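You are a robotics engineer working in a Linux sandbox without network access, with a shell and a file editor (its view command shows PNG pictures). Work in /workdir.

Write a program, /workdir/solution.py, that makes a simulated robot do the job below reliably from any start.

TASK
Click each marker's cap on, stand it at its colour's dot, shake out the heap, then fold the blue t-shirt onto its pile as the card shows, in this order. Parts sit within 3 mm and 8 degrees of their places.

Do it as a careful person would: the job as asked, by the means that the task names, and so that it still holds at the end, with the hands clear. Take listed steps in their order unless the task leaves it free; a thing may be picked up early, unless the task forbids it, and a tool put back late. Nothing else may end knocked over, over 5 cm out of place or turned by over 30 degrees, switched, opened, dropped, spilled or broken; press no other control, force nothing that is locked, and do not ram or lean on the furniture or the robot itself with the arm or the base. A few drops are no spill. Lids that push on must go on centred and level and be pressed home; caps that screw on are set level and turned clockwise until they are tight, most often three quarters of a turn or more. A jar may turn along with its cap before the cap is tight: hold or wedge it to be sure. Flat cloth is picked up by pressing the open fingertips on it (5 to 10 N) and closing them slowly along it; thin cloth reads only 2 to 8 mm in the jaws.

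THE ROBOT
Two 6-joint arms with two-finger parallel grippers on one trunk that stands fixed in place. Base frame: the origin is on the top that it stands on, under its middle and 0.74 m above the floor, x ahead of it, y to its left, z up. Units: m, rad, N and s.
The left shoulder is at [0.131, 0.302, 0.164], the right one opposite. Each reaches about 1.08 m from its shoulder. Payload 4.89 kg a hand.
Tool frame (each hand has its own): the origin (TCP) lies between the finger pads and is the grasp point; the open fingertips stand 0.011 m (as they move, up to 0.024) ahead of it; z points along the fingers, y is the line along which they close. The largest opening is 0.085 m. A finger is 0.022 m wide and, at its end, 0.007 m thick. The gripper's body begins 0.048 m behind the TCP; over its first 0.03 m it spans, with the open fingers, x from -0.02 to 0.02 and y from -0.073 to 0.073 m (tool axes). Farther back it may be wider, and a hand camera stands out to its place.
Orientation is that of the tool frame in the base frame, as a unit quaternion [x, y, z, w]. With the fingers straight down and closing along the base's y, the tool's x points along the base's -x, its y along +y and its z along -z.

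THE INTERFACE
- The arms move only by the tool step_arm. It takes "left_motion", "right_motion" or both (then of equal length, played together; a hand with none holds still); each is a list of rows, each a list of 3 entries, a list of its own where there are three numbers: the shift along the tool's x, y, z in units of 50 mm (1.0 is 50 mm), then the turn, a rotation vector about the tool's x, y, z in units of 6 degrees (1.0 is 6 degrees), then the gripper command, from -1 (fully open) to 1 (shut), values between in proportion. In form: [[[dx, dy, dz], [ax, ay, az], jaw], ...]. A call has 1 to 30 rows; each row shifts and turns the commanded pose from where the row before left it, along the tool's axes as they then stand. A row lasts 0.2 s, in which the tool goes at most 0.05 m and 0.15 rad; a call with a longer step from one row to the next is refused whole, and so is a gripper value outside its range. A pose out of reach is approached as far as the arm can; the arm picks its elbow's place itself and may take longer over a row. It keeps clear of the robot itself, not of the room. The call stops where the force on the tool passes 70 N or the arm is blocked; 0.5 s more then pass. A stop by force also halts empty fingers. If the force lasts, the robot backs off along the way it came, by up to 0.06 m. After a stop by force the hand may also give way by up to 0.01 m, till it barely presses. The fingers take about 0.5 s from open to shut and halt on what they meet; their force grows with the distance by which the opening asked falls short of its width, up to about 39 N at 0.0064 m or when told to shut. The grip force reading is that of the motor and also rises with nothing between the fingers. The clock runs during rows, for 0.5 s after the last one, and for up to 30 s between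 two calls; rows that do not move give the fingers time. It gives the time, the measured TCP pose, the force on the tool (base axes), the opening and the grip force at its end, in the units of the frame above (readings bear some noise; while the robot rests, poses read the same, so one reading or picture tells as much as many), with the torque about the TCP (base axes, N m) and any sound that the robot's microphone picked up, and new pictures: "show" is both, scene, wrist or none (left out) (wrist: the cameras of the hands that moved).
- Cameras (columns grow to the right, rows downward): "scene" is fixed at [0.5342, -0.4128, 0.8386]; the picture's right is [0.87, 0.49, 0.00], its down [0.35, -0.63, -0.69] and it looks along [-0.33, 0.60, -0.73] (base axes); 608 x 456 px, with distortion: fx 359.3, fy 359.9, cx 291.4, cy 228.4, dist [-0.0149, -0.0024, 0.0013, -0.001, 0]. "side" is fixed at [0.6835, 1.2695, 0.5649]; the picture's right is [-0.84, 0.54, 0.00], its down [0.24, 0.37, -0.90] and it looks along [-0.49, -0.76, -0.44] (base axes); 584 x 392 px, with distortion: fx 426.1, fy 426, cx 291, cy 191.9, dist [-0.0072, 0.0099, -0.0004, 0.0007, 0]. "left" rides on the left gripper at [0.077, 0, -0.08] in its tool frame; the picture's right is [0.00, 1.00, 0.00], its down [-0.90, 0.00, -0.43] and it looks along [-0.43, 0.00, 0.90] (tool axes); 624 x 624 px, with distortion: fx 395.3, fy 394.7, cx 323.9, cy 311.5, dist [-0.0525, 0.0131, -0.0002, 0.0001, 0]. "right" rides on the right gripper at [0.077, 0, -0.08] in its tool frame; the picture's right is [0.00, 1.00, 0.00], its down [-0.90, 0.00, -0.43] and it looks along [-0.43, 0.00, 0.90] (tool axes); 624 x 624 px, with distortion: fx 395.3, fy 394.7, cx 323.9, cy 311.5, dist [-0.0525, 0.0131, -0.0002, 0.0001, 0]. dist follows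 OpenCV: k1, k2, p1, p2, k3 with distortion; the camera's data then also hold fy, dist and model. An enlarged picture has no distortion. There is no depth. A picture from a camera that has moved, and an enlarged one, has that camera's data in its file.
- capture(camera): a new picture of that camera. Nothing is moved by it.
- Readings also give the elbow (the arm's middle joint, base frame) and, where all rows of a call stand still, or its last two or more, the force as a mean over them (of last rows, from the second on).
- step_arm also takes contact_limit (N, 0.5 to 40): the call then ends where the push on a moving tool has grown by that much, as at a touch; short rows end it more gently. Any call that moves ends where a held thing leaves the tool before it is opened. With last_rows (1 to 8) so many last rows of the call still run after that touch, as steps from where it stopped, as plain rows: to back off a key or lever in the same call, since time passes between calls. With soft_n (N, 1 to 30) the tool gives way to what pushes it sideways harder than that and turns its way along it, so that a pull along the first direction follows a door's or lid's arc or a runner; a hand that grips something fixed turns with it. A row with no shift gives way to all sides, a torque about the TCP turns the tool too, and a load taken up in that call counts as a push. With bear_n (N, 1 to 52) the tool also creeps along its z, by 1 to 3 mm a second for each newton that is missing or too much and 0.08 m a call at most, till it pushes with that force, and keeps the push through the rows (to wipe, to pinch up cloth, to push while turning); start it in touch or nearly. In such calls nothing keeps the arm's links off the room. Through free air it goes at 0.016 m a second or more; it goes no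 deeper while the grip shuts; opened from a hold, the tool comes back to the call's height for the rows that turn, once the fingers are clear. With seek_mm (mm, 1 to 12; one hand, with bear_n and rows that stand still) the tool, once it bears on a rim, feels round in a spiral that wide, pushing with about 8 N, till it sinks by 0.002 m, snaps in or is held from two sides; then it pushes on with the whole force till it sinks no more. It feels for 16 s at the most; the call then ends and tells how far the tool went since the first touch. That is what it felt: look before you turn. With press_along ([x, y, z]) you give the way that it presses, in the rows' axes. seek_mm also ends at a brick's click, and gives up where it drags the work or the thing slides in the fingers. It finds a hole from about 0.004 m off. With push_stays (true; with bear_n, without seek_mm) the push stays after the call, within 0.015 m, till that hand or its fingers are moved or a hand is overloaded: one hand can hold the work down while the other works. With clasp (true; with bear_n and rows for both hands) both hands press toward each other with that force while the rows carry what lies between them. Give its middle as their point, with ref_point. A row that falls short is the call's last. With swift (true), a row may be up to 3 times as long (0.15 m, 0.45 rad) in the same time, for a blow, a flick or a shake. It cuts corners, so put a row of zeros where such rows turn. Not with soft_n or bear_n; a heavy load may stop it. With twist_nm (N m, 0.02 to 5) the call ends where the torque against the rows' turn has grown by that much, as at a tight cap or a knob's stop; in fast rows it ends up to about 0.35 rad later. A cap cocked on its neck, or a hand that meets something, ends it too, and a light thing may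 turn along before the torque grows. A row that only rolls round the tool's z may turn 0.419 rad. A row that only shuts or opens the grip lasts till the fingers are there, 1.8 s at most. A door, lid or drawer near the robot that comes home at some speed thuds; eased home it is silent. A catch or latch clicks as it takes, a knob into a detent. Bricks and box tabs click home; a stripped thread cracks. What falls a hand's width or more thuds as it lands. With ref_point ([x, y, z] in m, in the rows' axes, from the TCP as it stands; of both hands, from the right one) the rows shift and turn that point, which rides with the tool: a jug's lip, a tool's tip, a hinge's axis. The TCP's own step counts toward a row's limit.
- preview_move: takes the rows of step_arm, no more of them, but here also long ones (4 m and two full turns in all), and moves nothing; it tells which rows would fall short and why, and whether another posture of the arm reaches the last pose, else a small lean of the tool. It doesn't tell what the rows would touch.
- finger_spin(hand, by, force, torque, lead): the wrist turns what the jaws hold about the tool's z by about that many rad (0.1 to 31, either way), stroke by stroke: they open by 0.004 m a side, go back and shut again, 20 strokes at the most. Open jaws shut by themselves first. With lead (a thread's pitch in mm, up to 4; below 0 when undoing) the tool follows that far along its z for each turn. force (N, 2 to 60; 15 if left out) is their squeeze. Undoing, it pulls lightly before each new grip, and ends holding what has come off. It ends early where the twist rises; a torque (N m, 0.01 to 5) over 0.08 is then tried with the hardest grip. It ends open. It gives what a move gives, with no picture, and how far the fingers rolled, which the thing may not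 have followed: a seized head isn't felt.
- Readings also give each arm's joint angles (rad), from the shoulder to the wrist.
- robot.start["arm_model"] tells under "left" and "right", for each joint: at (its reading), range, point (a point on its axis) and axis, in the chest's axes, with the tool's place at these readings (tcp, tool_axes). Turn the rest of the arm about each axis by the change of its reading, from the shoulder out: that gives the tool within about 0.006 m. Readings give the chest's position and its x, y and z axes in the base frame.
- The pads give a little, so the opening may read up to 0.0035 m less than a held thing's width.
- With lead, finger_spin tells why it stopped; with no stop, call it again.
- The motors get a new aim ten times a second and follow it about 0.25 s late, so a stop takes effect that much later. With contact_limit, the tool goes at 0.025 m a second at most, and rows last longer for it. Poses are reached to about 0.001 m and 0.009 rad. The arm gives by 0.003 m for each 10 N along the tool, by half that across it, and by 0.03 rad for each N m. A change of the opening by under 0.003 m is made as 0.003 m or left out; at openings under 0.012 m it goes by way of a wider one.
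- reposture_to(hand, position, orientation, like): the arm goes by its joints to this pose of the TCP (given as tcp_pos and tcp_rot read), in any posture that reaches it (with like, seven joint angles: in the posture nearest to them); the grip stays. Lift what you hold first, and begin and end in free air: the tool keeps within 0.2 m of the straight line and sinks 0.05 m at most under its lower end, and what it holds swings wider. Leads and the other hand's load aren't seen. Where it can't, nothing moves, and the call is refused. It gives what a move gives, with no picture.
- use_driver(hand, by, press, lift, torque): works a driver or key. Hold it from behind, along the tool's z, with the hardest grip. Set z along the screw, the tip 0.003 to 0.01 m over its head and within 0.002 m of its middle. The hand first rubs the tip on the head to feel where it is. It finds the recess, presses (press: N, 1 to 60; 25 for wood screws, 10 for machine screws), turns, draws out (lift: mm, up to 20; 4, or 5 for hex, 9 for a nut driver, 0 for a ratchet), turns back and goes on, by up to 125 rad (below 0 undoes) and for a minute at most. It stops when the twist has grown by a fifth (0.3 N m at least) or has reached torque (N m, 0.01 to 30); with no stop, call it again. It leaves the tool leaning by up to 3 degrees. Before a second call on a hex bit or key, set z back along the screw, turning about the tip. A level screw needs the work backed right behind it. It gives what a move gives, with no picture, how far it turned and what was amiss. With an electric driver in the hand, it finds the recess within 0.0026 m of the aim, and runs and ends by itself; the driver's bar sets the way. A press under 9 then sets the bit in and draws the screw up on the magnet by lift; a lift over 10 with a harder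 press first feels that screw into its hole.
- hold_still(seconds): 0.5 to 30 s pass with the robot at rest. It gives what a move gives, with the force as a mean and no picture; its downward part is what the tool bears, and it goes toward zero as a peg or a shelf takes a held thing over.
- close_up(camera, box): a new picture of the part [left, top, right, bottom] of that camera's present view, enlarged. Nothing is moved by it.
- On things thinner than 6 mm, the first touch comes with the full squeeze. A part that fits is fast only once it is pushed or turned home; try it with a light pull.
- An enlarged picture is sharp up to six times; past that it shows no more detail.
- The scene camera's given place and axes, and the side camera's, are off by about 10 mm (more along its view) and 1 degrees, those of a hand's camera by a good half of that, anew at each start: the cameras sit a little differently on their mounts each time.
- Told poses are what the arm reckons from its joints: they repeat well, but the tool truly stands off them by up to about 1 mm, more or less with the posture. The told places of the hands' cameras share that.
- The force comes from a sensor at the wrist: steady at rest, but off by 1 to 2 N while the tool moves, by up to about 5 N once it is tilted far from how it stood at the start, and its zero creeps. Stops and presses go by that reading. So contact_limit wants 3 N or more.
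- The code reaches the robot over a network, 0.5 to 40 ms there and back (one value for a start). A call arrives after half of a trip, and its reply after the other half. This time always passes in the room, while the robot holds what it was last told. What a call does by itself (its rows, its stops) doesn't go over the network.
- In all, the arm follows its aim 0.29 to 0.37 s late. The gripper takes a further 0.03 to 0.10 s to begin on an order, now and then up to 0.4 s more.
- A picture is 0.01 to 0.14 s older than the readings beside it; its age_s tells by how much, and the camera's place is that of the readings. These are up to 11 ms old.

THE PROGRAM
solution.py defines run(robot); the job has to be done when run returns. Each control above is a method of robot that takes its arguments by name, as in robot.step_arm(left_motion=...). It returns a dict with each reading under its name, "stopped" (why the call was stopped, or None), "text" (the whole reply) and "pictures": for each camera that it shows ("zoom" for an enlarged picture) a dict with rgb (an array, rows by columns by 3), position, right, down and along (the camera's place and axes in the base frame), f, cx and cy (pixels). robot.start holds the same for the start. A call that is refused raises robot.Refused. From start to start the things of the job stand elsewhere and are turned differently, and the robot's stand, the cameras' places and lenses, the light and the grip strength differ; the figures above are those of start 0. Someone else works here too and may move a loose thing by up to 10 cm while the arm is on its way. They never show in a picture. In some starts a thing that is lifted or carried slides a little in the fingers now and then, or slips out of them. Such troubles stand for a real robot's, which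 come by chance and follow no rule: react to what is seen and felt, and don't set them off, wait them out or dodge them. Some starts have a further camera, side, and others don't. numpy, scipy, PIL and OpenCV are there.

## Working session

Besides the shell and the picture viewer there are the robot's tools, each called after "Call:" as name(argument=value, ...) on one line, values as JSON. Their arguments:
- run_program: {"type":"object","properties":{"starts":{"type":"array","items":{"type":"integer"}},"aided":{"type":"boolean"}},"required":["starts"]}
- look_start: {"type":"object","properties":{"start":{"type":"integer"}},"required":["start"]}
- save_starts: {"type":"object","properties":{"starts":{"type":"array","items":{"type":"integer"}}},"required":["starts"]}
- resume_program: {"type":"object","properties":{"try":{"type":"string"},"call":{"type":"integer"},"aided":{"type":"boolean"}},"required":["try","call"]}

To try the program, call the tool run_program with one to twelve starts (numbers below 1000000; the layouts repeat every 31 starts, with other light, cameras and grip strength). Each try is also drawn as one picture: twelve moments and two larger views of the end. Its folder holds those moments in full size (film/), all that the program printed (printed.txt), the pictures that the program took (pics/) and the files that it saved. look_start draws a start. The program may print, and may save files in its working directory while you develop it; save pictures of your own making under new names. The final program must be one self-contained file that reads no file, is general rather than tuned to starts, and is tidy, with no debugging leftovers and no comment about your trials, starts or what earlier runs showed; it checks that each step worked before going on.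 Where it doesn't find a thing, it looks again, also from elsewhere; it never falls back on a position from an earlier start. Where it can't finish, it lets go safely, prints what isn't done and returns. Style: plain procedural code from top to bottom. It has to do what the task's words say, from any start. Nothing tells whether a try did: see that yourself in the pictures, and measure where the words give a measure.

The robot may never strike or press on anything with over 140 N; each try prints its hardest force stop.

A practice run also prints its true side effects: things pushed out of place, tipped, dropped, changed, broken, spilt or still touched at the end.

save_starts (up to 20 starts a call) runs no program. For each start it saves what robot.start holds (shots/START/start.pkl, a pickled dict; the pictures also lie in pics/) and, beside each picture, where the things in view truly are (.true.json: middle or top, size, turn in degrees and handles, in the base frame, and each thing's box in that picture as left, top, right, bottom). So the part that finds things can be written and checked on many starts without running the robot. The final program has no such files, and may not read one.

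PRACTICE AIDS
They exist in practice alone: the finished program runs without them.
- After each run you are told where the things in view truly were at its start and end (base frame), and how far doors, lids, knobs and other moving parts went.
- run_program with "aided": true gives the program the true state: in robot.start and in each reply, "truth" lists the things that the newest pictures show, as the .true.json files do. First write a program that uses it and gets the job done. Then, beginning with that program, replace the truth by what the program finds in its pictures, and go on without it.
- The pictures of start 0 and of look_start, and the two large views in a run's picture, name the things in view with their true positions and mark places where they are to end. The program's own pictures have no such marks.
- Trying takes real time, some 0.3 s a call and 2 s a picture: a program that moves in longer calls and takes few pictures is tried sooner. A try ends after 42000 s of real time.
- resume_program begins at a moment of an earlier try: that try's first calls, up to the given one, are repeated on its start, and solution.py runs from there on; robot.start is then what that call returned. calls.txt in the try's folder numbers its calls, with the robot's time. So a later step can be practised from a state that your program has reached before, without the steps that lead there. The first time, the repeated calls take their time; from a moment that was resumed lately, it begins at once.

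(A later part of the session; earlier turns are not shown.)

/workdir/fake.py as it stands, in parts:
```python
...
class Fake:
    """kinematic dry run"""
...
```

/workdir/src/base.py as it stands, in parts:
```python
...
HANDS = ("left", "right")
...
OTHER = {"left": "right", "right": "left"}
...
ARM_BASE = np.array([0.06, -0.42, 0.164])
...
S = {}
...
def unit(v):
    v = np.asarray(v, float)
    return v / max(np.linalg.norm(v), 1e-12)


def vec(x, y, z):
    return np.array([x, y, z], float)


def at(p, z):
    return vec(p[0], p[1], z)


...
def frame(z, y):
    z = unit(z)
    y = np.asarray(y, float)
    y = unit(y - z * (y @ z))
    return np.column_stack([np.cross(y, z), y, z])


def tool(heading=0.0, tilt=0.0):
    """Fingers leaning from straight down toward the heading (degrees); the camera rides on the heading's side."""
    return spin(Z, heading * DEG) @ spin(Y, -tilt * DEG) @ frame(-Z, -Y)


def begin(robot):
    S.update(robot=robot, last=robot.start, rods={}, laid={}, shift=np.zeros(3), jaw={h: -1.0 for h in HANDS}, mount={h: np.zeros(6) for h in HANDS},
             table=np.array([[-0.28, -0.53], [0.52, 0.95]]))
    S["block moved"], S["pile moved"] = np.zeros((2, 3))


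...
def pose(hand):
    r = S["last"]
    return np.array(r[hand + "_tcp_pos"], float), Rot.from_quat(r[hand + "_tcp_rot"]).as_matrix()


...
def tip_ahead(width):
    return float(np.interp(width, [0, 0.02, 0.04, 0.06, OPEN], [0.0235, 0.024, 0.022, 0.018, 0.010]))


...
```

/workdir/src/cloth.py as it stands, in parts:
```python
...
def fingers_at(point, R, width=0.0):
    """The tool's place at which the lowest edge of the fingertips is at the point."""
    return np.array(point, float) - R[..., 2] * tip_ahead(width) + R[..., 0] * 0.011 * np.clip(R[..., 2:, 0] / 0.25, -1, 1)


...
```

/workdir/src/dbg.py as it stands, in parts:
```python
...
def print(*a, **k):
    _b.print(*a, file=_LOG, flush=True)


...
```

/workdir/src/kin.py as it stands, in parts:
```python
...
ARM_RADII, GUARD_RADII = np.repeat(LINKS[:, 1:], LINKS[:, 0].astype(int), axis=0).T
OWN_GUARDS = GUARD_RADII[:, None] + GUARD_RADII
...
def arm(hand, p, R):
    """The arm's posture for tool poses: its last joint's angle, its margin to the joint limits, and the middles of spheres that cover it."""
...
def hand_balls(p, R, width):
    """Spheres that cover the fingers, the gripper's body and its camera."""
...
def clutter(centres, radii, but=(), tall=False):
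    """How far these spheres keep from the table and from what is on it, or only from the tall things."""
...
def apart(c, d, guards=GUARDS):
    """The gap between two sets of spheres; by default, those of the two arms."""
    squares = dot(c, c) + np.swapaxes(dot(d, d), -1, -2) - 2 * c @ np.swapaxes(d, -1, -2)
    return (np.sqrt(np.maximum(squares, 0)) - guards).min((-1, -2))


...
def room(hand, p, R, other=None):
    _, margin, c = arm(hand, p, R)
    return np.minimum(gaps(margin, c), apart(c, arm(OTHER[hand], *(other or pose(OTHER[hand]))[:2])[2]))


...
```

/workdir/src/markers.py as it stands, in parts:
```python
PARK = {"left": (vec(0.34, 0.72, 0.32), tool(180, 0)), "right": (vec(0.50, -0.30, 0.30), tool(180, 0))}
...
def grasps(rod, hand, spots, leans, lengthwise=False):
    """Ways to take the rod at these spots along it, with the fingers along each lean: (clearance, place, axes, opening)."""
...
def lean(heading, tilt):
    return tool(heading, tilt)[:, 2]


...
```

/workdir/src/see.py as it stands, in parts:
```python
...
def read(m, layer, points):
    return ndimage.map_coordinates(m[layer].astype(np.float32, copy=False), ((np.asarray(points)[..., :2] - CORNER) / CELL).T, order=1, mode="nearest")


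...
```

```bash
cd /workdir && for d in runs/014_start{39,52,56,40,49}; do echo "== $d"; grep -E "purple|yellow|STUCK|CRASH|survey" $d/log.txt | head -24 | cut -c1-200; tail -8 $d/printed.txt | cut -c1-300; done; grep -h "meeting" runs/01[34]*/log.txt | cut -c1-150 | head -30
```

```text
== runs/014_start39
survey 3 
   ('yellow', 'marker') [ 0.45  -0.037  0.017] [-0.003  1.     0.   ] 0.0008 True 
   ('yellow', 'cap') [0.107 0.014 0.018] [-0.692  0.722  0.   ] 0.0004 True 
   ('purple', 'marker') [ 0.396 -0.036  0.017] [0.002 1.    0.   ] 0.0008 True 
   ('purple', 'cap') [ 0.062 -0.046  0.009] [0.031 1.    0.   ] 0.0005 True
pick right yellow cap moved [0.002 0.001 0.   ] z [-0.224  0.13  -0.966] x [-0.655  0.714  0.248] 0.0345
pick left yellow marker moved [-0.002 -0.002  0.   ] z [ 0.  0. -1.] x [-0.014  1.     0.   ] 0.0345
PUSH yellow 37.9 13/-13N 2.6 19/-18N 1.7SNAP
STUCK the purple cap can't be reached
CRASH Traceback (most recent call last):
    look_from("right", at(S["dots"]["yellow"], 0.06), [(170, 30)])
== runs/014_start52
survey 3 
   ('yellow', 'marker') [ 0.452 -0.237  0.017] [0.004 1.    0.   ] 0.0008 True 
   ('yellow', 'cap') [ 0.1   -0.113  0.018] [0.975 0.224 0.   ] 0.0006 True 
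   ('purple', 'marker') [ 0.397 -0.237  0.017] [0.003 1.    0.   ] 0.0007 True
survey 5 
   ('yellow', 'marker') [ 0.452 -0.237  0.017] [0.004 1.    0.   ] 0.0008 True 
   ('yellow', 'cap') [ 0.101 -0.114  0.018] [0.976 0.216 0.   ] 0.0005 True 
   ('purple', 'marker') [ 0.397 -0.237  0.017] [0.003 1.    0.   ] 0.0007 True 
   ('purple', 'cap') [ 0.08  -0.291  0.009] [-0.867  0.499  0.   ] 0.0010 True
pick right yellow cap moved [-0.001  0.002  0.   ] z [ 0.259  0.001 -0.966] x [0.941 0.225 0.252] 0.0345
pick left yellow marker moved [-0.001 -0.     0.   ] z [ 0.  0. -1.] x [-0.002  1.     0.   ] 0.0345
PUSH yellow 32.5 2/-5N 0.0 6/-7N -0.2 8/-10N -0.1 10/-13N -0.5 13/-15N -0.9 15/-17N -1.3SNAP
survey 3 
   ('yellow', 'capped') [ 0.453 -0.216  0.018] [0.009 1.    0.   ] 0.0006 True 
   ('purple', 'marker') [ 0.396 -0.237  0.017] [-0.003  1.     0.   ] 0.0007 True
CRASH Traceback (most recent call last):
KeyError: ('purple', 'cap')
== runs/014_start56
survey 3 
   ('yellow', 'marker') [ 0.451 -0.237  0.017] [0.006 1.    0.   ] 0.0008 True 
   ('yellow', 'cap') [ 0.111 -0.159  0.018] [-0.987  0.163  0.   ] 0.0005 True 
   ('purple', 'marker') [ 0.396 -0.236  0.017] [-0.001  1.     0.   ] 0.0008 True 
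   ('purple', 'cap') [ 0.155 -0.34   0.009] [-0.844  0.536  0.   ] 0.0006 True
pick right yellow cap moved [ 0.    -0.003  0.   ] z [ 0.  0. -1.] x [-0.989  0.15   0.   ] 0.0345
pick left yellow marker moved [-0.002 -0.001  0.   ] z [ 0.  0. -1.] x [-0.008  1.     0.   ] 0.0345
PUSH yellow 43.1 6/-4N 2.0 9/-7N 1.9 13/-10N 1.9 16/-14N 1.7 20/-18N 1.6 24/-22N 1.7 28/-26N 1.4 31/-28N 0.6SNAP
STUCK the purple cap can't be reached
== runs/014_start40
survey 3 
   ('yellow', 'marker') [ 0.451 -0.038  0.017] [0.004 1.    0.   ] 0.0007 True 
   ('yellow', 'cap') [0.028 0.076 0.009] [0.02 1.   0.  ] 0.0006 True 
   ('purple', 'marker') [ 0.396 -0.037  0.017] [-0.004  1.     0.   ] 0.0007 True 
   ('purple', 'cap') [ 0.092 -0.055  0.018] [-0.728  0.685  0.   ] 0.0008 True
pick left yellow cap moved [-0.002 -0.001  0.   ] z [ 0.006 -0.259 -0.966] x [-0.004  0.966 -0.259] 0.0345
pick right yellow marker moved [-0.001  0.     0.   ] z [ 0.  0. -1.] x [-0.001  1.     0.   ] 0.0345
PUSH yellow 35.2 3/-3N 0.9 5/-5N 0.8 9/-9N 0.8 13/-12N 0.9 14/-14N 0.6 18/-18N -0.0 22/-21N 0.3 24/-24N 0.2 26/-26N -0.6SNAP
pick right purple cap moved [0.    0.001 0.   ] z [-0.465 -0.512 -0.722] x [-0.486 -0.535  0.692] 0.058
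survey 3 
   ('yellow', 'capped') [ 0.452 -0.017  0.018] [0.007 1.    0.   ] 0.0006 True 
   ('purple', 'marker') [ 0.395 -0.038  0.017] [-0.004  1.     0.   ] 0.0006 True 
   ('purple', 'cap') [ 0.148 -0.017  0.018] [ 1.    -0.001  0.   ] 0.0004 True
pick right purple cap moved [-0.001  0.     0.   ] z [-0.259  0.001 -0.966] x [ 0.966 -0.005 -0.259] 0.0345
pick left purple marker moved [-0.  0.  0.] z [ 0.  0. -1.] x [-0.006  1.     0.   ] 0.0345
PUSH purple 34.2 1/-1N 4.9 1/-0N 2.9 1/0N 0.7 1/0N -1.5 4/-2N -2.4 6/-5N -2.0 10/-9N -2.2 13/-11N -2.7 16/-14N -3.5SNAP
CRASH Traceback (most recent call last):
    look_from("right", at(S["dots"]["yellow"], 0.06), [(170, 30)])
== runs/014_start49
survey 3 
   ('yellow', 'cap') [ 0.167 -0.028  0.018] [-0.137  0.991  0.   ] 0.0005 True 
   ('yellow', 'marker') [ 0.45  -0.137  0.017] [0.001 1.    0.   ] 0.0009 True 
   ('purple', 'marker') [ 0.395 -0.137  0.017] [0. 1. 0.] 0.0007 True 
   ('purple', 'cap') [ 0.029 -0.168  0.009] [-0.466  0.885  0.   ] 0.0006 True
pick right yellow cap moved [-0.003 -0.001  0.   ] z [ 0.  0. -1.] x [-0.158  0.987  0.   ] 0.0345
pick left yellow marker moved [ 0.001 -0.001  0.   ] z [ 0.  0. -1.] x [0.001 1.    0.   ] 0.0345
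PUSH yellow 35.9 14/-13N 1.3 19/-18N 0.5 23/-22N -0.1SNAP
pick right purple cap moved [0. 0. 0.] z [ 0.131 -0.223 -0.966] x [ 0.454 -0.853  0.259] 0.0345
pick left purple marker moved [ 0. -0.  0.] z [ 0.  0. -1.] x [0.002 1.    0.   ] 0.0345
PUSH purple 36.2 14/-12N 0.8 18/-17N 0.7 23/-21N -0.3SNAP
meeting 0.03185880520804471 [-0.5   -0.866  0.   ] [-0.555  0.325 -0.766] [ 0.556 -0.322 -0.766]
meeting 0.03186639675060805 [-0. -1.  0.] [ 0.643 -0.    -0.766] [-0.643  0.004 -0.766]
meeting 0.03201563867461288 [-0.866 -0.5    0.   ] [ 0.321 -0.557 -0.766] [-0.323  0.556 -0.766]
meeting 0.037376861751763524 [-0.5   -0.866  0.   ] [ 0.555 -0.325 -0.766] [-0.232  0.711 -0.664]
meeting 0.012136999674039795 [-1.  0.  0.] [-0.004 -0.643 -0.766] [-0.5    0.557 -0.664]
meeting 0.032287931474474646 [1. 0. 0.] [ 0.    -0.643 -0.766] [ 0.005  0.643 -0.766]
meeting 0.03435210872544413 [-0.5   -0.866  0.   ] [ 0.557 -0.32  -0.766] [-0.416  0.525 -0.742]
meeting 0.03268179499559032 [-0.5   -0.866  0.   ] [-0.557  0.32  -0.766] [ 0.558 -0.318 -0.766]
meeting 0.032192291755856015 [-1.  0.  0.] [ 0.003 -0.643 -0.766] [-0.002  0.643 -0.766]
meeting 0.023054205495661267 [-0.5    0.866  0.   ] [ 0.556  0.323 -0.766] [-0.668 -0.084 -0.74 ]
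meeting 0.035331831274330136 [1. 0. 0.] [ 0.    -0.643 -0.766] [-0.261  0.62  -0.739]
meeting 0.029951187011532477 [-1.  0.  0.] [-0.    -0.643 -0.766] [-0.261  0.62  -0.739]
meeting 0.03484215089129905 [-0. -1.  0.] [ 0.643  0.007 -0.766] [-0.62   0.266 -0.739]
meeting 0.0006969660072139866 [ 0.5   -0.866  0.   ] [-0.558 -0.319 -0.766] [ 0.747 -0.387 -0.541]
meeting 0.03589315702862256 [1. 0. 0.] [-0.003 -0.643 -0.766] [-0.709  0.454 -0.541]
meeting 0.031407378086705295 [1. 0. 0.] [-0.006 -0.643 -0.766] [-0.     0.643 -0.766]
meeting 0.031725930445394804 [-0.866 -0.5    0.   ] [ 0.323 -0.556 -0.766] [-0.324  0.555 -0.766]
meeting 0.03414614030581739 [-0. -1.  0.] [ 0.643  0.001 -0.766] [-0.621  0.255 -0.741]
meeting 0.03456765660194376 [-0. -1.  0.] [ 0.643  0.006 -0.766] [-0.621  0.257 -0.74 ]
meeting 0.03484765881237202 [1. 0. 0.] [-0.001 -0.643 -0.766] [-0.257  0.621 -0.74 ]
meeting 0.031841992628788396 [1. 0. 0.] [-0.001 -0.643 -0.766] [ 0.     0.643 -0.766]
meeting 0.0319497179361512 [-0.5   -0.866  0.   ] [ 0.555 -0.324 -0.766] [-0.556  0.322 -0.766]
meeting 0.03202908552250788 [-0. -1.  0.] [ 0.643  0.003 -0.766] [-0.643  0.004 -0.766]
meeting 0.03156627699219387 [-0. -1.  0.] [ 0.643  0.003 -0.766] [-0.643  0.006 -0.766]
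```

```bash
cd /workdir && ls runs/012_start7 runs/011_start7; grep -E "stand|sunk|touch|down|seek" runs/01[012]*/log.txt runs/01[012]*/printed.txt runs/00[4-9]*/printed.txt | cut -c1-220 | tail -30; grep -h PUSH runs/013*/log.txt | cut -c1-200 | head -30
```

```text
runs/011_start7:
calls.txt
film.png
log.txt
printed.txt
solution.py

runs/012_start7:
calls.txt
film.png
log.txt
printed.txt
solution.py
runs/010_start7/log.txt:[touch] t=73.0 wall=85 | l [0.391, -0.067, 0.099] F[0.8, 1.1, -1.0] w0.0188 | r [0.299, -0.145, 0.097] F[-1.6, -1.9, 0.4] w0.0188
runs/010_start7/log.txt:[touch] t=85.8 wall=102 | l [0.364, -0.047, 0.099] F[1.4, 0.3, -1.7] w0.0188 | r [0.339, -0.133, 0.097] F[-0.9, -1.3, 0.6] w0.0188
runs/010_start8/log.txt:[touch] t=72.8 wall=83 | l [0.274, 0.001, 0.099] F[0.4, -1.5, 1.1] w0.0189 | r [0.394, -0.022, 0.099] F[1.6, 0.0, 0.5] w0.0189
runs/010_start8/log.txt:[touch] t=86.4 wall=100 | l [0.274, 0.0, 0.099] F[0.1, -1.8, 1.1] w0.0189 | r [0.36, -0.022, 0.098] F[1.9, -0.1, 0.9] w0.0189
runs/010_start8/log.txt:[touch] t=143.1 wall=169 | l [0.406, 0.001, 0.098] F[1.0, -1.5, 0.7] w0.0189 | r [0.302, -0.021, 0.099] F[1.1, -0.2, 0.0] w0.0184
runs/010_start8/log.txt:[touch] t=196.0 wall=230 | l [0.329, 0.054, 0.098] F[2.3, 1.4, 0.3] w0.0189 | r [0.351, -0.067, 0.098] F[-1.0, -2.0, 1.9] w0.0184
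runs/010_start8/log.txt:[touch] t=208.0 wall=247 | l [0.328, 0.055, 0.098] F[2.2, 0.6, 0.0] w0.0189 | r [0.351, -0.03, 0.097] F[-1.2, -1.3, 2.0] w0.0184
runs/012_start7/log.txt:[touch] t=74.1 wall=78 | l [0.383, -0.059, 0.097] F[-0.4, 0.7, 0.6] w0.0188 | r [0.322, -0.122, 0.097] F[1.6, -0.2, -0.2] w0.0188
runs/012_start7/log.txt:[touch] t=155.2 wall=183 | l [0.276, -0.099, 0.098] F[-2.4, 0.8, -0.2] w0.0188 | r [0.364, -0.119, 0.098] F[1.3, -1.5, 0.3] w0.0184
runs/012_start7/log.txt:[touch] t=227.1 wall=274 | l [0.276, -0.099, 0.098] F[-1.6, -0.2, -0.1] w0.0188 | r [0.363, -0.12, 0.097] F[0.1, -0.3, -0.8] w0.0184
runs/012_start7/log.txt:stand yellow 0.04327282032302755 105
runs/012_start7/log.txt:[touch] t=300.8 wall=360 | l [0.341, 0.72, 0.319] F[-1.1, -0.3, -0.3] w0.0332 | r [0.124, 0.072, 0.13] F[-1.3, -0.8, 0.1] w0.0188
runs/012_start7/log.txt:sunk [-0.   -0.    0.02]
runs/012_start7/log.txt:[down] t=302.4 wall=363 | l [0.341, 0.72, 0.319] F[-1.0, -0.1, -0.4] w0.0332 | r [0.124, 0.072, 0.119] F[-1.2, -0.6, 1.5] w0.0188
runs/012_start7/log.txt:sunk [-0.    -0.     0.031]
runs/012_start8/log.txt:[touch] t=80.0 wall=85 | l [0.29, 0.032, 0.097] F[-2.8, -0.1, 1.5] w0.0189 | r [0.352, -0.028, 0.096] F[4.6, -1.8, -0.4] w0.0189
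runs/012_start8/log.txt:[touch] t=168.7 wall=203 | l [0.316, 0.052, 0.098] F[-1.5, -0.6, 0.8] w0.0189 | r [0.343, -0.039, 0.099] F[1.4, -1.5, -0.8] w0.0184
runs/012_start8/log.txt:[touch] t=249.7 wall=306 | l [0.351, 0.056, 0.098] F[-1.4, 0.6, 1.4] w0.0189 | r [0.33, -0.031, 0.097] F[2.2, -2.8, -3.2] w0.0184
runs/012_start8/log.txt:stand green 0.04327282032302755 105
runs/012_start8/log.txt:[touch] t=327.0 wall=394 | l [0.339, 0.719, 0.32] F[0.0, -0.6, 0.0] w0.0331 | r [0.124, 0.211, 0.13] F[0.6, -1.0, 2.3] w0.0189
runs/012_start8/log.txt:sunk [ 0.   -0.    0.02]
runs/012_start8/log.txt:[down] t=328.6 wall=397 | l [0.339, 0.719, 0.32] F[0.0, -0.8, -0.2] w0.0331 | r [0.124, 0.212, 0.119] F[1.0, -0.8, 2.8] w0.0189
runs/012_start8/log.txt:sunk [ 0.    -0.     0.031]
runs/004_start5/printed.txt:2.04 times; it has an f, cx and cy of its own {'position': array([0.3107, 0.1176, 0.3548]), 'right': array([0.0057, 1.    , 0.0029]), 'down': array([ 0.7799, -0.0026, -0.6259]), 'along': array
```

View /workdir/runs/012_start8/film.png

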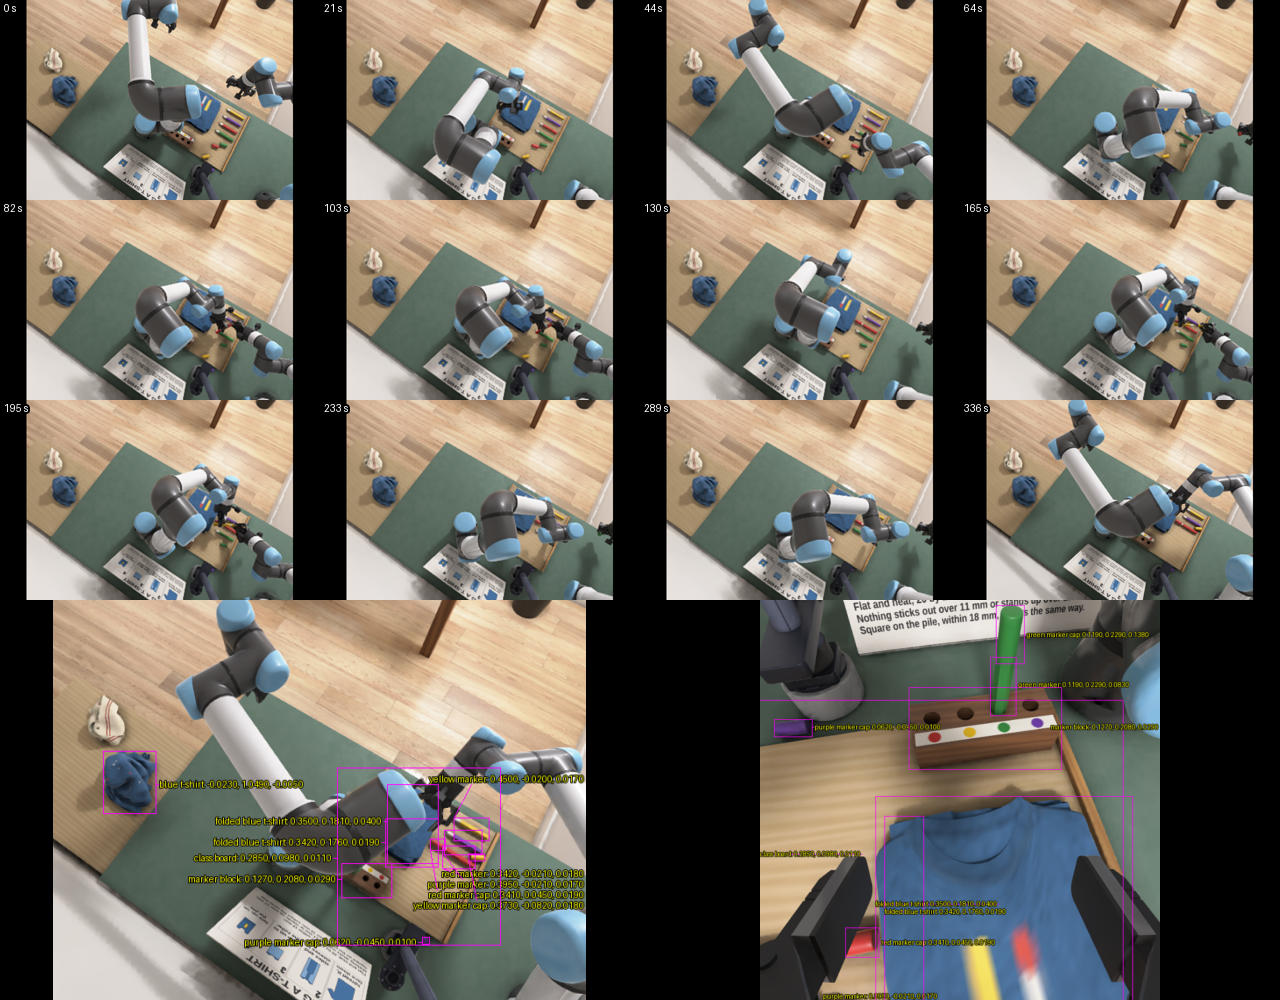

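```bash
cd /workdir && cat > t31.py <<'E'
import time
exec(''.join(open('src/'+f).read() for f in ['base.py','kin.py','cam.py','rods.py','markers.py']))
np.set_printoptions(precision=3,suppress=True,linewidth=200)
from fake import Fake
f=Fake(0,globals()); begin(f)
def setpose(h,p,R): S['last']=dict(S['last'],**{h+'_tcp_pos':list(p),h+'_tcp_rot':Rot.from_matrix(R).as_quat().tolist()})
for h in HANDS: setpose(h,*PARK[h])
cases={8:((0,.1),(0.062,-0.045,0.009),(0.03,1,0)),25:((0,-.1),(0.155,-0.34,0.009),(-0.844,0.536,0)),21:((0,-.1),(0.079,-0.29,0.017),(0.867*.9,-0.499*.9,0.42)),
 9:((0,.1),(0.026,0.076,0.009),(0.02,1,0)),18:((0,0),(0.029,-0.168,0.009),(-0.466,0.885,0)),5:((0,0),(0.121,-0.235,0.009),(1,0.2,0)),23:((0,.1),(0.093,-0.131,0.009),(1,0,0)),1:((0,0),(0.03,-0.103,0.009),(0,1,0))}
leans = [lean(h, t) for t in (0, 15, 30, 45, 57) for h in range(0, 360, 20 if t else 360)]
for n,(sh,c,a) in cases.items():
    S['shift']=at(sh,0); S['table']=np.array([[-0.33, -0.63], [0.52, 0.80]]) + sh
    rod=dict(colour='purple',kind='cap',length=0.042,centre=np.array(c),axis=unit(a)); S['rods']={('purple','cap'):rod}
    for hand in HANDS:
        for lw in (False,True):
            t=time.time(); g=grasps(rod,hand,(0,0.006,-0.006)+(0.014,-0.014)*(not lw),leans,lw)
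            print(n,hand,lw,len(g),f'{time.time()-t:.1f}s',*([round(g[0][0],4),g[0][2][:,2],g[0][3],round(float(room(hand,*g[0][1:3])),3),(g[0][2].T@(rod['centre']-g[0][1]))] if g else []))
E
python t31.py
```

```text
8 left False 0 2.1s
8 left True 0 0.5s
8 right False 0 1.2s
8 right True 0 0.4s
25 left False 0 1.1s
25 left True 0 0.4s
25 right False 0 1.3s
25 right True 0 0.5s
21 left False 0 1.0s
21 left True 0 0.3s
21 right False 2 1.1s 0.0273 [ 0.788 -0.287 -0.545] 0.0345 0.024 [ 0.005 -0.     0.022]
21 right True 0 0.3s
9 left False 6 1.1s 0.0249 [-0.045 -0.255 -0.966] 0.0345 0.013 [-0.006 -0.     0.021]
9 left True 0 0.3s
9 right False 2 1.2s 0.0225 [-0.087 -0.492 -0.866] 0.0345 0.008 [0.005 0.    0.018]
9 right True 0 0.4s
18 left False 0 1.2s
18 left True 0 0.4s
18 right False 10 2.6s 0.0313 [ 0.129 -0.224 -0.966] 0.0345 0.032 [0.    0.    0.018]
18 right True 16 0.6s 0.0312 [-0.388 -0.204 -0.899] 0.058 0.032 [-0.006  0.     0.014]
5 left False 0 1.6s
5 left True 0 0.4s
5 right False 0 2.2s
5 right True 0 0.5s
23 left False 0 2.5s
23 left True 6 0.6s 0.0243 [ 0.    -0.494 -0.869] 0.058 0.01 [0.006 0.    0.014]
23 right False 0 1.6s
23 right True 8 0.5s 0.0252 [ 0.    -0.447 -0.894] 0.058 0.02 [-0.006  0.     0.014]
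1 left False 0 1.6s
1 left True 6 0.7s 0.0255 [-0.823  0.    -0.569] 0.058 0.015 [-0.006  0.     0.013]
1 right False 3 2.2s 0.0267 [ 0.  0. -1.] 0.0345 0.014 [-0.006  0.     0.016]
1 right True 6 0.7s 0.0255 [-0.823  0.    -0.569] 0.058 0.015 [-0.006  0.     0.013]
```

```bash
cd /workdir && cat > t32.py <<'E'
exec(open('t31.py').read().split('for n,(sh')[0])
def terms(hand,p,R):
    _, margin, c = arm(hand, p, R)
    (x, y, z), r, (low, high) = np.moveaxis(c[..., :-1, :], -1, 0), ARM_RADII[:-1], S["table"]
    bases = np.hypot(np.hypot(x - ARM_BASE[0], np.abs(y) + ARM_BASE[1]), np.maximum(z - 0.18, 0)) - r - 0.072 - 0.034 * (np.arange(len(r)) == 34)
    return dict(margin=margin/2,wall=(np.min([x-low[0],y-low[1]],axis=0)-r).min(-1),floor=(z-r).min(-1),mast=(np.hypot(x, y) - np.where(z - r / 2 < 0.12, 0.055, 0.028)-r).min(-1),bases=bases[...,20:].min(-1),
      tall=clutter(c[..., :-1, :], r, tall=True),itself=apart(c[..., 26:, :], c[..., :11, :], OWN_GUARDS[26:, :11]),other=apart(c, arm(OTHER[hand], *pose(OTHER[hand]))[2]))
rng=np.random.default_rng(0)
for n in (8,25,5,21):
    sh,c,a=cases[n]; S['shift']=at(sh,0); S['table']=np.array([[-0.33, -0.63], [0.52, 0.80]]) + sh; a=unit(a); c=np.array(c); S['rods']={}
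    for hand in HANDS:
      for h in HANDS: setpose(h,*PARK[h])
      if hand=='left': setpose('right',vec(0.45,-0.55,0.3)+S['shift'],tool(180,0))
      for lw in (0,1):
        P=[];Rs=[]
        for k in range(3000):
            z=lean(rng.uniform(0,360),rng.uniform(0,72)); y=(a if lw else unit(np.cross(z,a)))*rng.choice([1,-1])
            if lw: z=unit(z-(z@a)*a)
            R=frame(z,y); spot=rng.uniform(-1,1)*(0.006 if lw else 0.014)
            slant=abs(R[:,2]@a); size=0.042 if lw else 0.0185
            if slant>0.95: continue
            point=c+spot*(R[:,0] if lw else a)
            P.append(point-(tip_ahead(size) - 0.0036 - (0.0068 - 0.0036 - 0.0074 * slant) / math.sqrt(1 - slant ** 2)) * R[:, 2]); Rs.append(R)
        P=np.array(P);Rs=np.array(Rs); T=terms(hand,P,Rs); T['hand']=clutter(*hand_balls(P,Rs,size+0.006))+0.003
        hov=terms(hand,P-0.045*Rs[:,:,2]+0.03*Z,Rs)
        m=np.min(list(T.values()),axis=0); i=m.argmax()
        m2=np.minimum(m,np.min(list(hov.values()),axis=0))
        print(n,hand,lw,(m>0.004).sum(),(m2>0.004).sum(),f'{m[i]:.3f}',Rs[i][:,2],Rs[i][:,0],{k:round(float(v[i]),3) for k,v in T.items() if v[i]<0.015})
E
python t32.py; grep -n "mast\|0.055\|0.028" cal*.py reach*.py feas*.py geo.py | head -20
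```

```text
8 left 0 1 0 0.004 [-0.059  0.356 -0.933] [-0.055 -0.934 -0.353] {'mast': 0.006, 'other': 0.011, 'hand': 0.004}
8 left 1 0 0 0.003 [-0.275  0.008 -0.961] [ 0.961 -0.029 -0.275] {'mast': 0.004, 'hand': 0.003}
8 right 0 3 0 0.005 [ 0.054  0.349 -0.935] [-0.012 -0.936 -0.351] {'margin': 0.013, 'mast': 0.007, 'itself': 0.008, 'hand': 0.005}
8 right 1 0 0 0.003 [-0.304  0.009 -0.953] [ 0.952 -0.029 -0.304] {'mast': 0.005, 'hand': 0.003}
25 left 0 0 0 -0.028 [-0.92  -0.053 -0.389] [-0.236  0.867  0.439] {'floor': -0.024, 'tall': -0.012, 'other': -0.028, 'hand': -0.014}
25 left 1 0 0 -0.045 [-0.477 -0.752 -0.455] [ 0.244  0.384 -0.891] {'floor': -0.044, 'tall': -0.04, 'other': -0.045, 'hand': -0.043}
25 right 0 0 0 0.003 [-0.65   0.248 -0.719] [ 0.549 -0.502 -0.669] {'floor': 0.012, 'tall': 0.013, 'itself': 0.006, 'hand': 0.003}
25 right 1 0 0 -0.001 [-0.246 -0.388 -0.888] [ 0.476  0.75  -0.459] {'margin': 0.007, 'bases': 0.012, 'itself': 0.003, 'hand': -0.001}
5 left 0 0 0 -0.006 [-0.678 -0.462 -0.572] [-0.715  0.233  0.659] {'floor': 0.008, 'tall': -0.001, 'other': -0.006, 'hand': -0.006}
5 left 1 0 0 -0.007 [ 0.123 -0.615 -0.779] [-0.153  0.764 -0.627] {'floor': 0.014, 'mast': -0.002, 'tall': 0.005, 'other': -0.007, 'hand': -0.007}
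5 right 0 0 0 0.001 [-0.494  0.11  -0.862] [ 0.848  0.279 -0.451] {'itself': 0.004, 'hand': 0.001}
5 right 1 56 26 0.006 [ 0.052 -0.261 -0.964] [ 0.189 -0.945  0.266] {'itself': 0.013, 'hand': 0.006}
21 left 0 0 0 -0.002 [ 0.401 -0.431 -0.808] [-0.729  0.385 -0.566] {'mast': 0.009, 'other': -0.002, 'hand': 0.004}
21 left 1 0 0 -0.008 [-0.136 -0.793 -0.594] [-0.604 -0.409  0.684] {'floor': 0.014, 'mast': 0.002, 'tall': -0.007, 'other': -0.008, 'hand': -0.003}
21 right 0 34 34 0.007 [ 0.793 -0.453 -0.407] [ 0.351 -0.205  0.913] {'floor': 0.013, 'hand': 0.007}
21 right 1 0 0 0.003 [-0.203 -0.834 -0.514] [-0.585 -0.318  0.747] {'floor': 0.015, 'hand': 0.003}
cal.py:32:            mast=np.hypot(c[:,0],c[:,1])-RAD-0.028; base=np.hypot(np.hypot(c[20:,0]-.06,abs(c[20:,1])-.42),np.maximum(c[20:,2]-.17,0))-RAD[20:]-.07
cal.py:33:            o=min([(M.min(),(names[i+24],names[j])),(mast.min(),(names[mast.argmin()],'mast','low' if c[mast.argmin(),2]<0.17 else 'high')),(base.min(),(names[20+base.argmin()],'base'))])
cal2.py:40:    mast=(np.hypot(c[...,0],c[...,1])-r-e[1]).min(1)
cal2.py:41:    return other,np.minimum(body,mast)
cal2.py:47:    f=least_squares(res,np.r_[x0.ravel(),0,0.028],diff_step=None,max_nfev=30,loss='soft_l1',f_scale=0.004)
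```

```bash
cd /workdir && cat > t33.py <<'E'
exec(open('t32.py').read().split('for n in (8')[0])
exec(open('src/cloth.py').read())
for n in (8,25,5,21,9):
    sh,c,a=cases[n]; S['shift']=at(sh,0); S['table']=np.array([[-0.33, -0.63], [0.52, 0.80]]) + sh; a=unit(a); c=np.array(c); S['rods']={}
    for hand in HANDS:
      for h in HANDS: setpose(h,*PARK[h])
      for spot in (0,0.012,-0.012):
        L=[(h,t) for h in range(0,360,15) for t in range(-50,51,10)]
        Rs=np.array([tool(*l) for l in L]); P=fingers_at(c+spot*a+0.009*Z,Rs)
        T=terms(hand,P,Rs); T['hand']=clutter(*hand_balls(P,Rs,0.0))+0.01
        hov=terms(hand,P-0.045*Rs[:,:,2]+0.03*Z,Rs)
        m=np.min(list(T.values()),axis=0); m2=np.minimum(m,np.min(list(hov.values()),axis=0)); i=m2.argmax()
        print(n,hand,spot,(m>0.004).sum(),(m2>0.004).sum(),f'{m2[i]:.3f}',L[i],{k:round(float(v[i]),3) for k,v in T.items() if v[i]<0.025})
E
python t33.py
```

```text
8 left 0 26 24 0.019 (195, 50) {'hand': 0.019}
8 left 0.012 27 27 0.013 (210, 50) {'mast': 0.015, 'hand': 0.013}
8 left -0.012 35 29 0.025 (180, 50) {}
8 right 0 26 21 0.019 (195, 50) {'hand': 0.019}
8 right 0.012 28 23 0.013 (210, 50) {'mast': 0.015, 'hand': 0.013}
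8 right -0.012 34 23 0.025 (180, 50) {}
25 left 0 1 0 -0.003 (0, -50) {'floor': 0.013, 'mast': 0.013, 'tall': 0.003, 'other': 0.005, 'hand': 0.011}
25 left 0.012 0 0 -0.013 (0, -50) {'floor': 0.013, 'mast': 0.011, 'tall': -0.002, 'other': -0.002, 'hand': 0.006}
25 left -0.012 5 1 0.004 (195, 50) {'mast': 0.024, 'other': 0.011}
25 right 0 30 29 0.025 (30, -40) {}
25 right 0.012 27 26 0.020 (75, -40) {'hand': 0.02}
25 right -0.012 31 31 0.027 (210, 50) {}
5 left 0 0 0 -0.024 (30, -50) {'floor': 0.013, 'tall': 0.004, 'other': -0.02, 'hand': 0.011}
5 left 0.012 0 0 -0.014 (30, -50) {'floor': 0.013, 'tall': 0.004, 'other': -0.013, 'hand': 0.011}
5 left -0.012 0 0 -0.033 (45, -50) {'floor': 0.013, 'tall': 0.004, 'other': -0.027, 'hand': 0.011}
5 right 0 74 51 0.025 (75, -20) {}
5 right 0.012 78 60 0.024 (90, -20) {'hand': 0.024}
5 right -0.012 63 44 0.026 (60, -20) {}
21 left 0 0 0 -0.073 (165, 50) {'mast': -0.01, 'bases': -0.007, 'other': -0.069, 'hand': 0.008}
21 left 0.012 0 0 -0.068 (0, -50) {'mast': 0.012, 'bases': 0.011, 'tall': 0.007, 'other': -0.055, 'hand': 0.014}
21 left -0.012 0 0 -0.078 (345, -50) {'floor': 0.016, 'mast': -0.01, 'bases': -0.008, 'tall': -0.005, 'other': -0.066, 'hand': 0.002}
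21 right 0 35 32 0.025 (255, 50) {'hand': 0.025}
21 right 0.012 28 26 0.025 (270, 50) {}
21 right -0.012 38 35 0.028 (330, 50) {}
9 left 0 17 17 0.017 (210, 40) {'tall': 0.017, 'hand': 0.02}
9 left 0.012 16 16 0.022 (210, 30) {'mast': 0.022}
9 left -0.012 10 10 0.011 (195, 50) {'mast': 0.019, 'tall': 0.016, 'hand': 0.011}
9 right 0 26 16 0.018 (270, 40) {'tall': 0.019, 'hand': 0.018}
9 right 0.012 29 20 0.022 (210, 30) {'mast': 0.022}
9 right -0.012 20 13 0.011 (195, 50) {'mast': 0.019, 'tall': 0.016, 'hand': 0.011}
```

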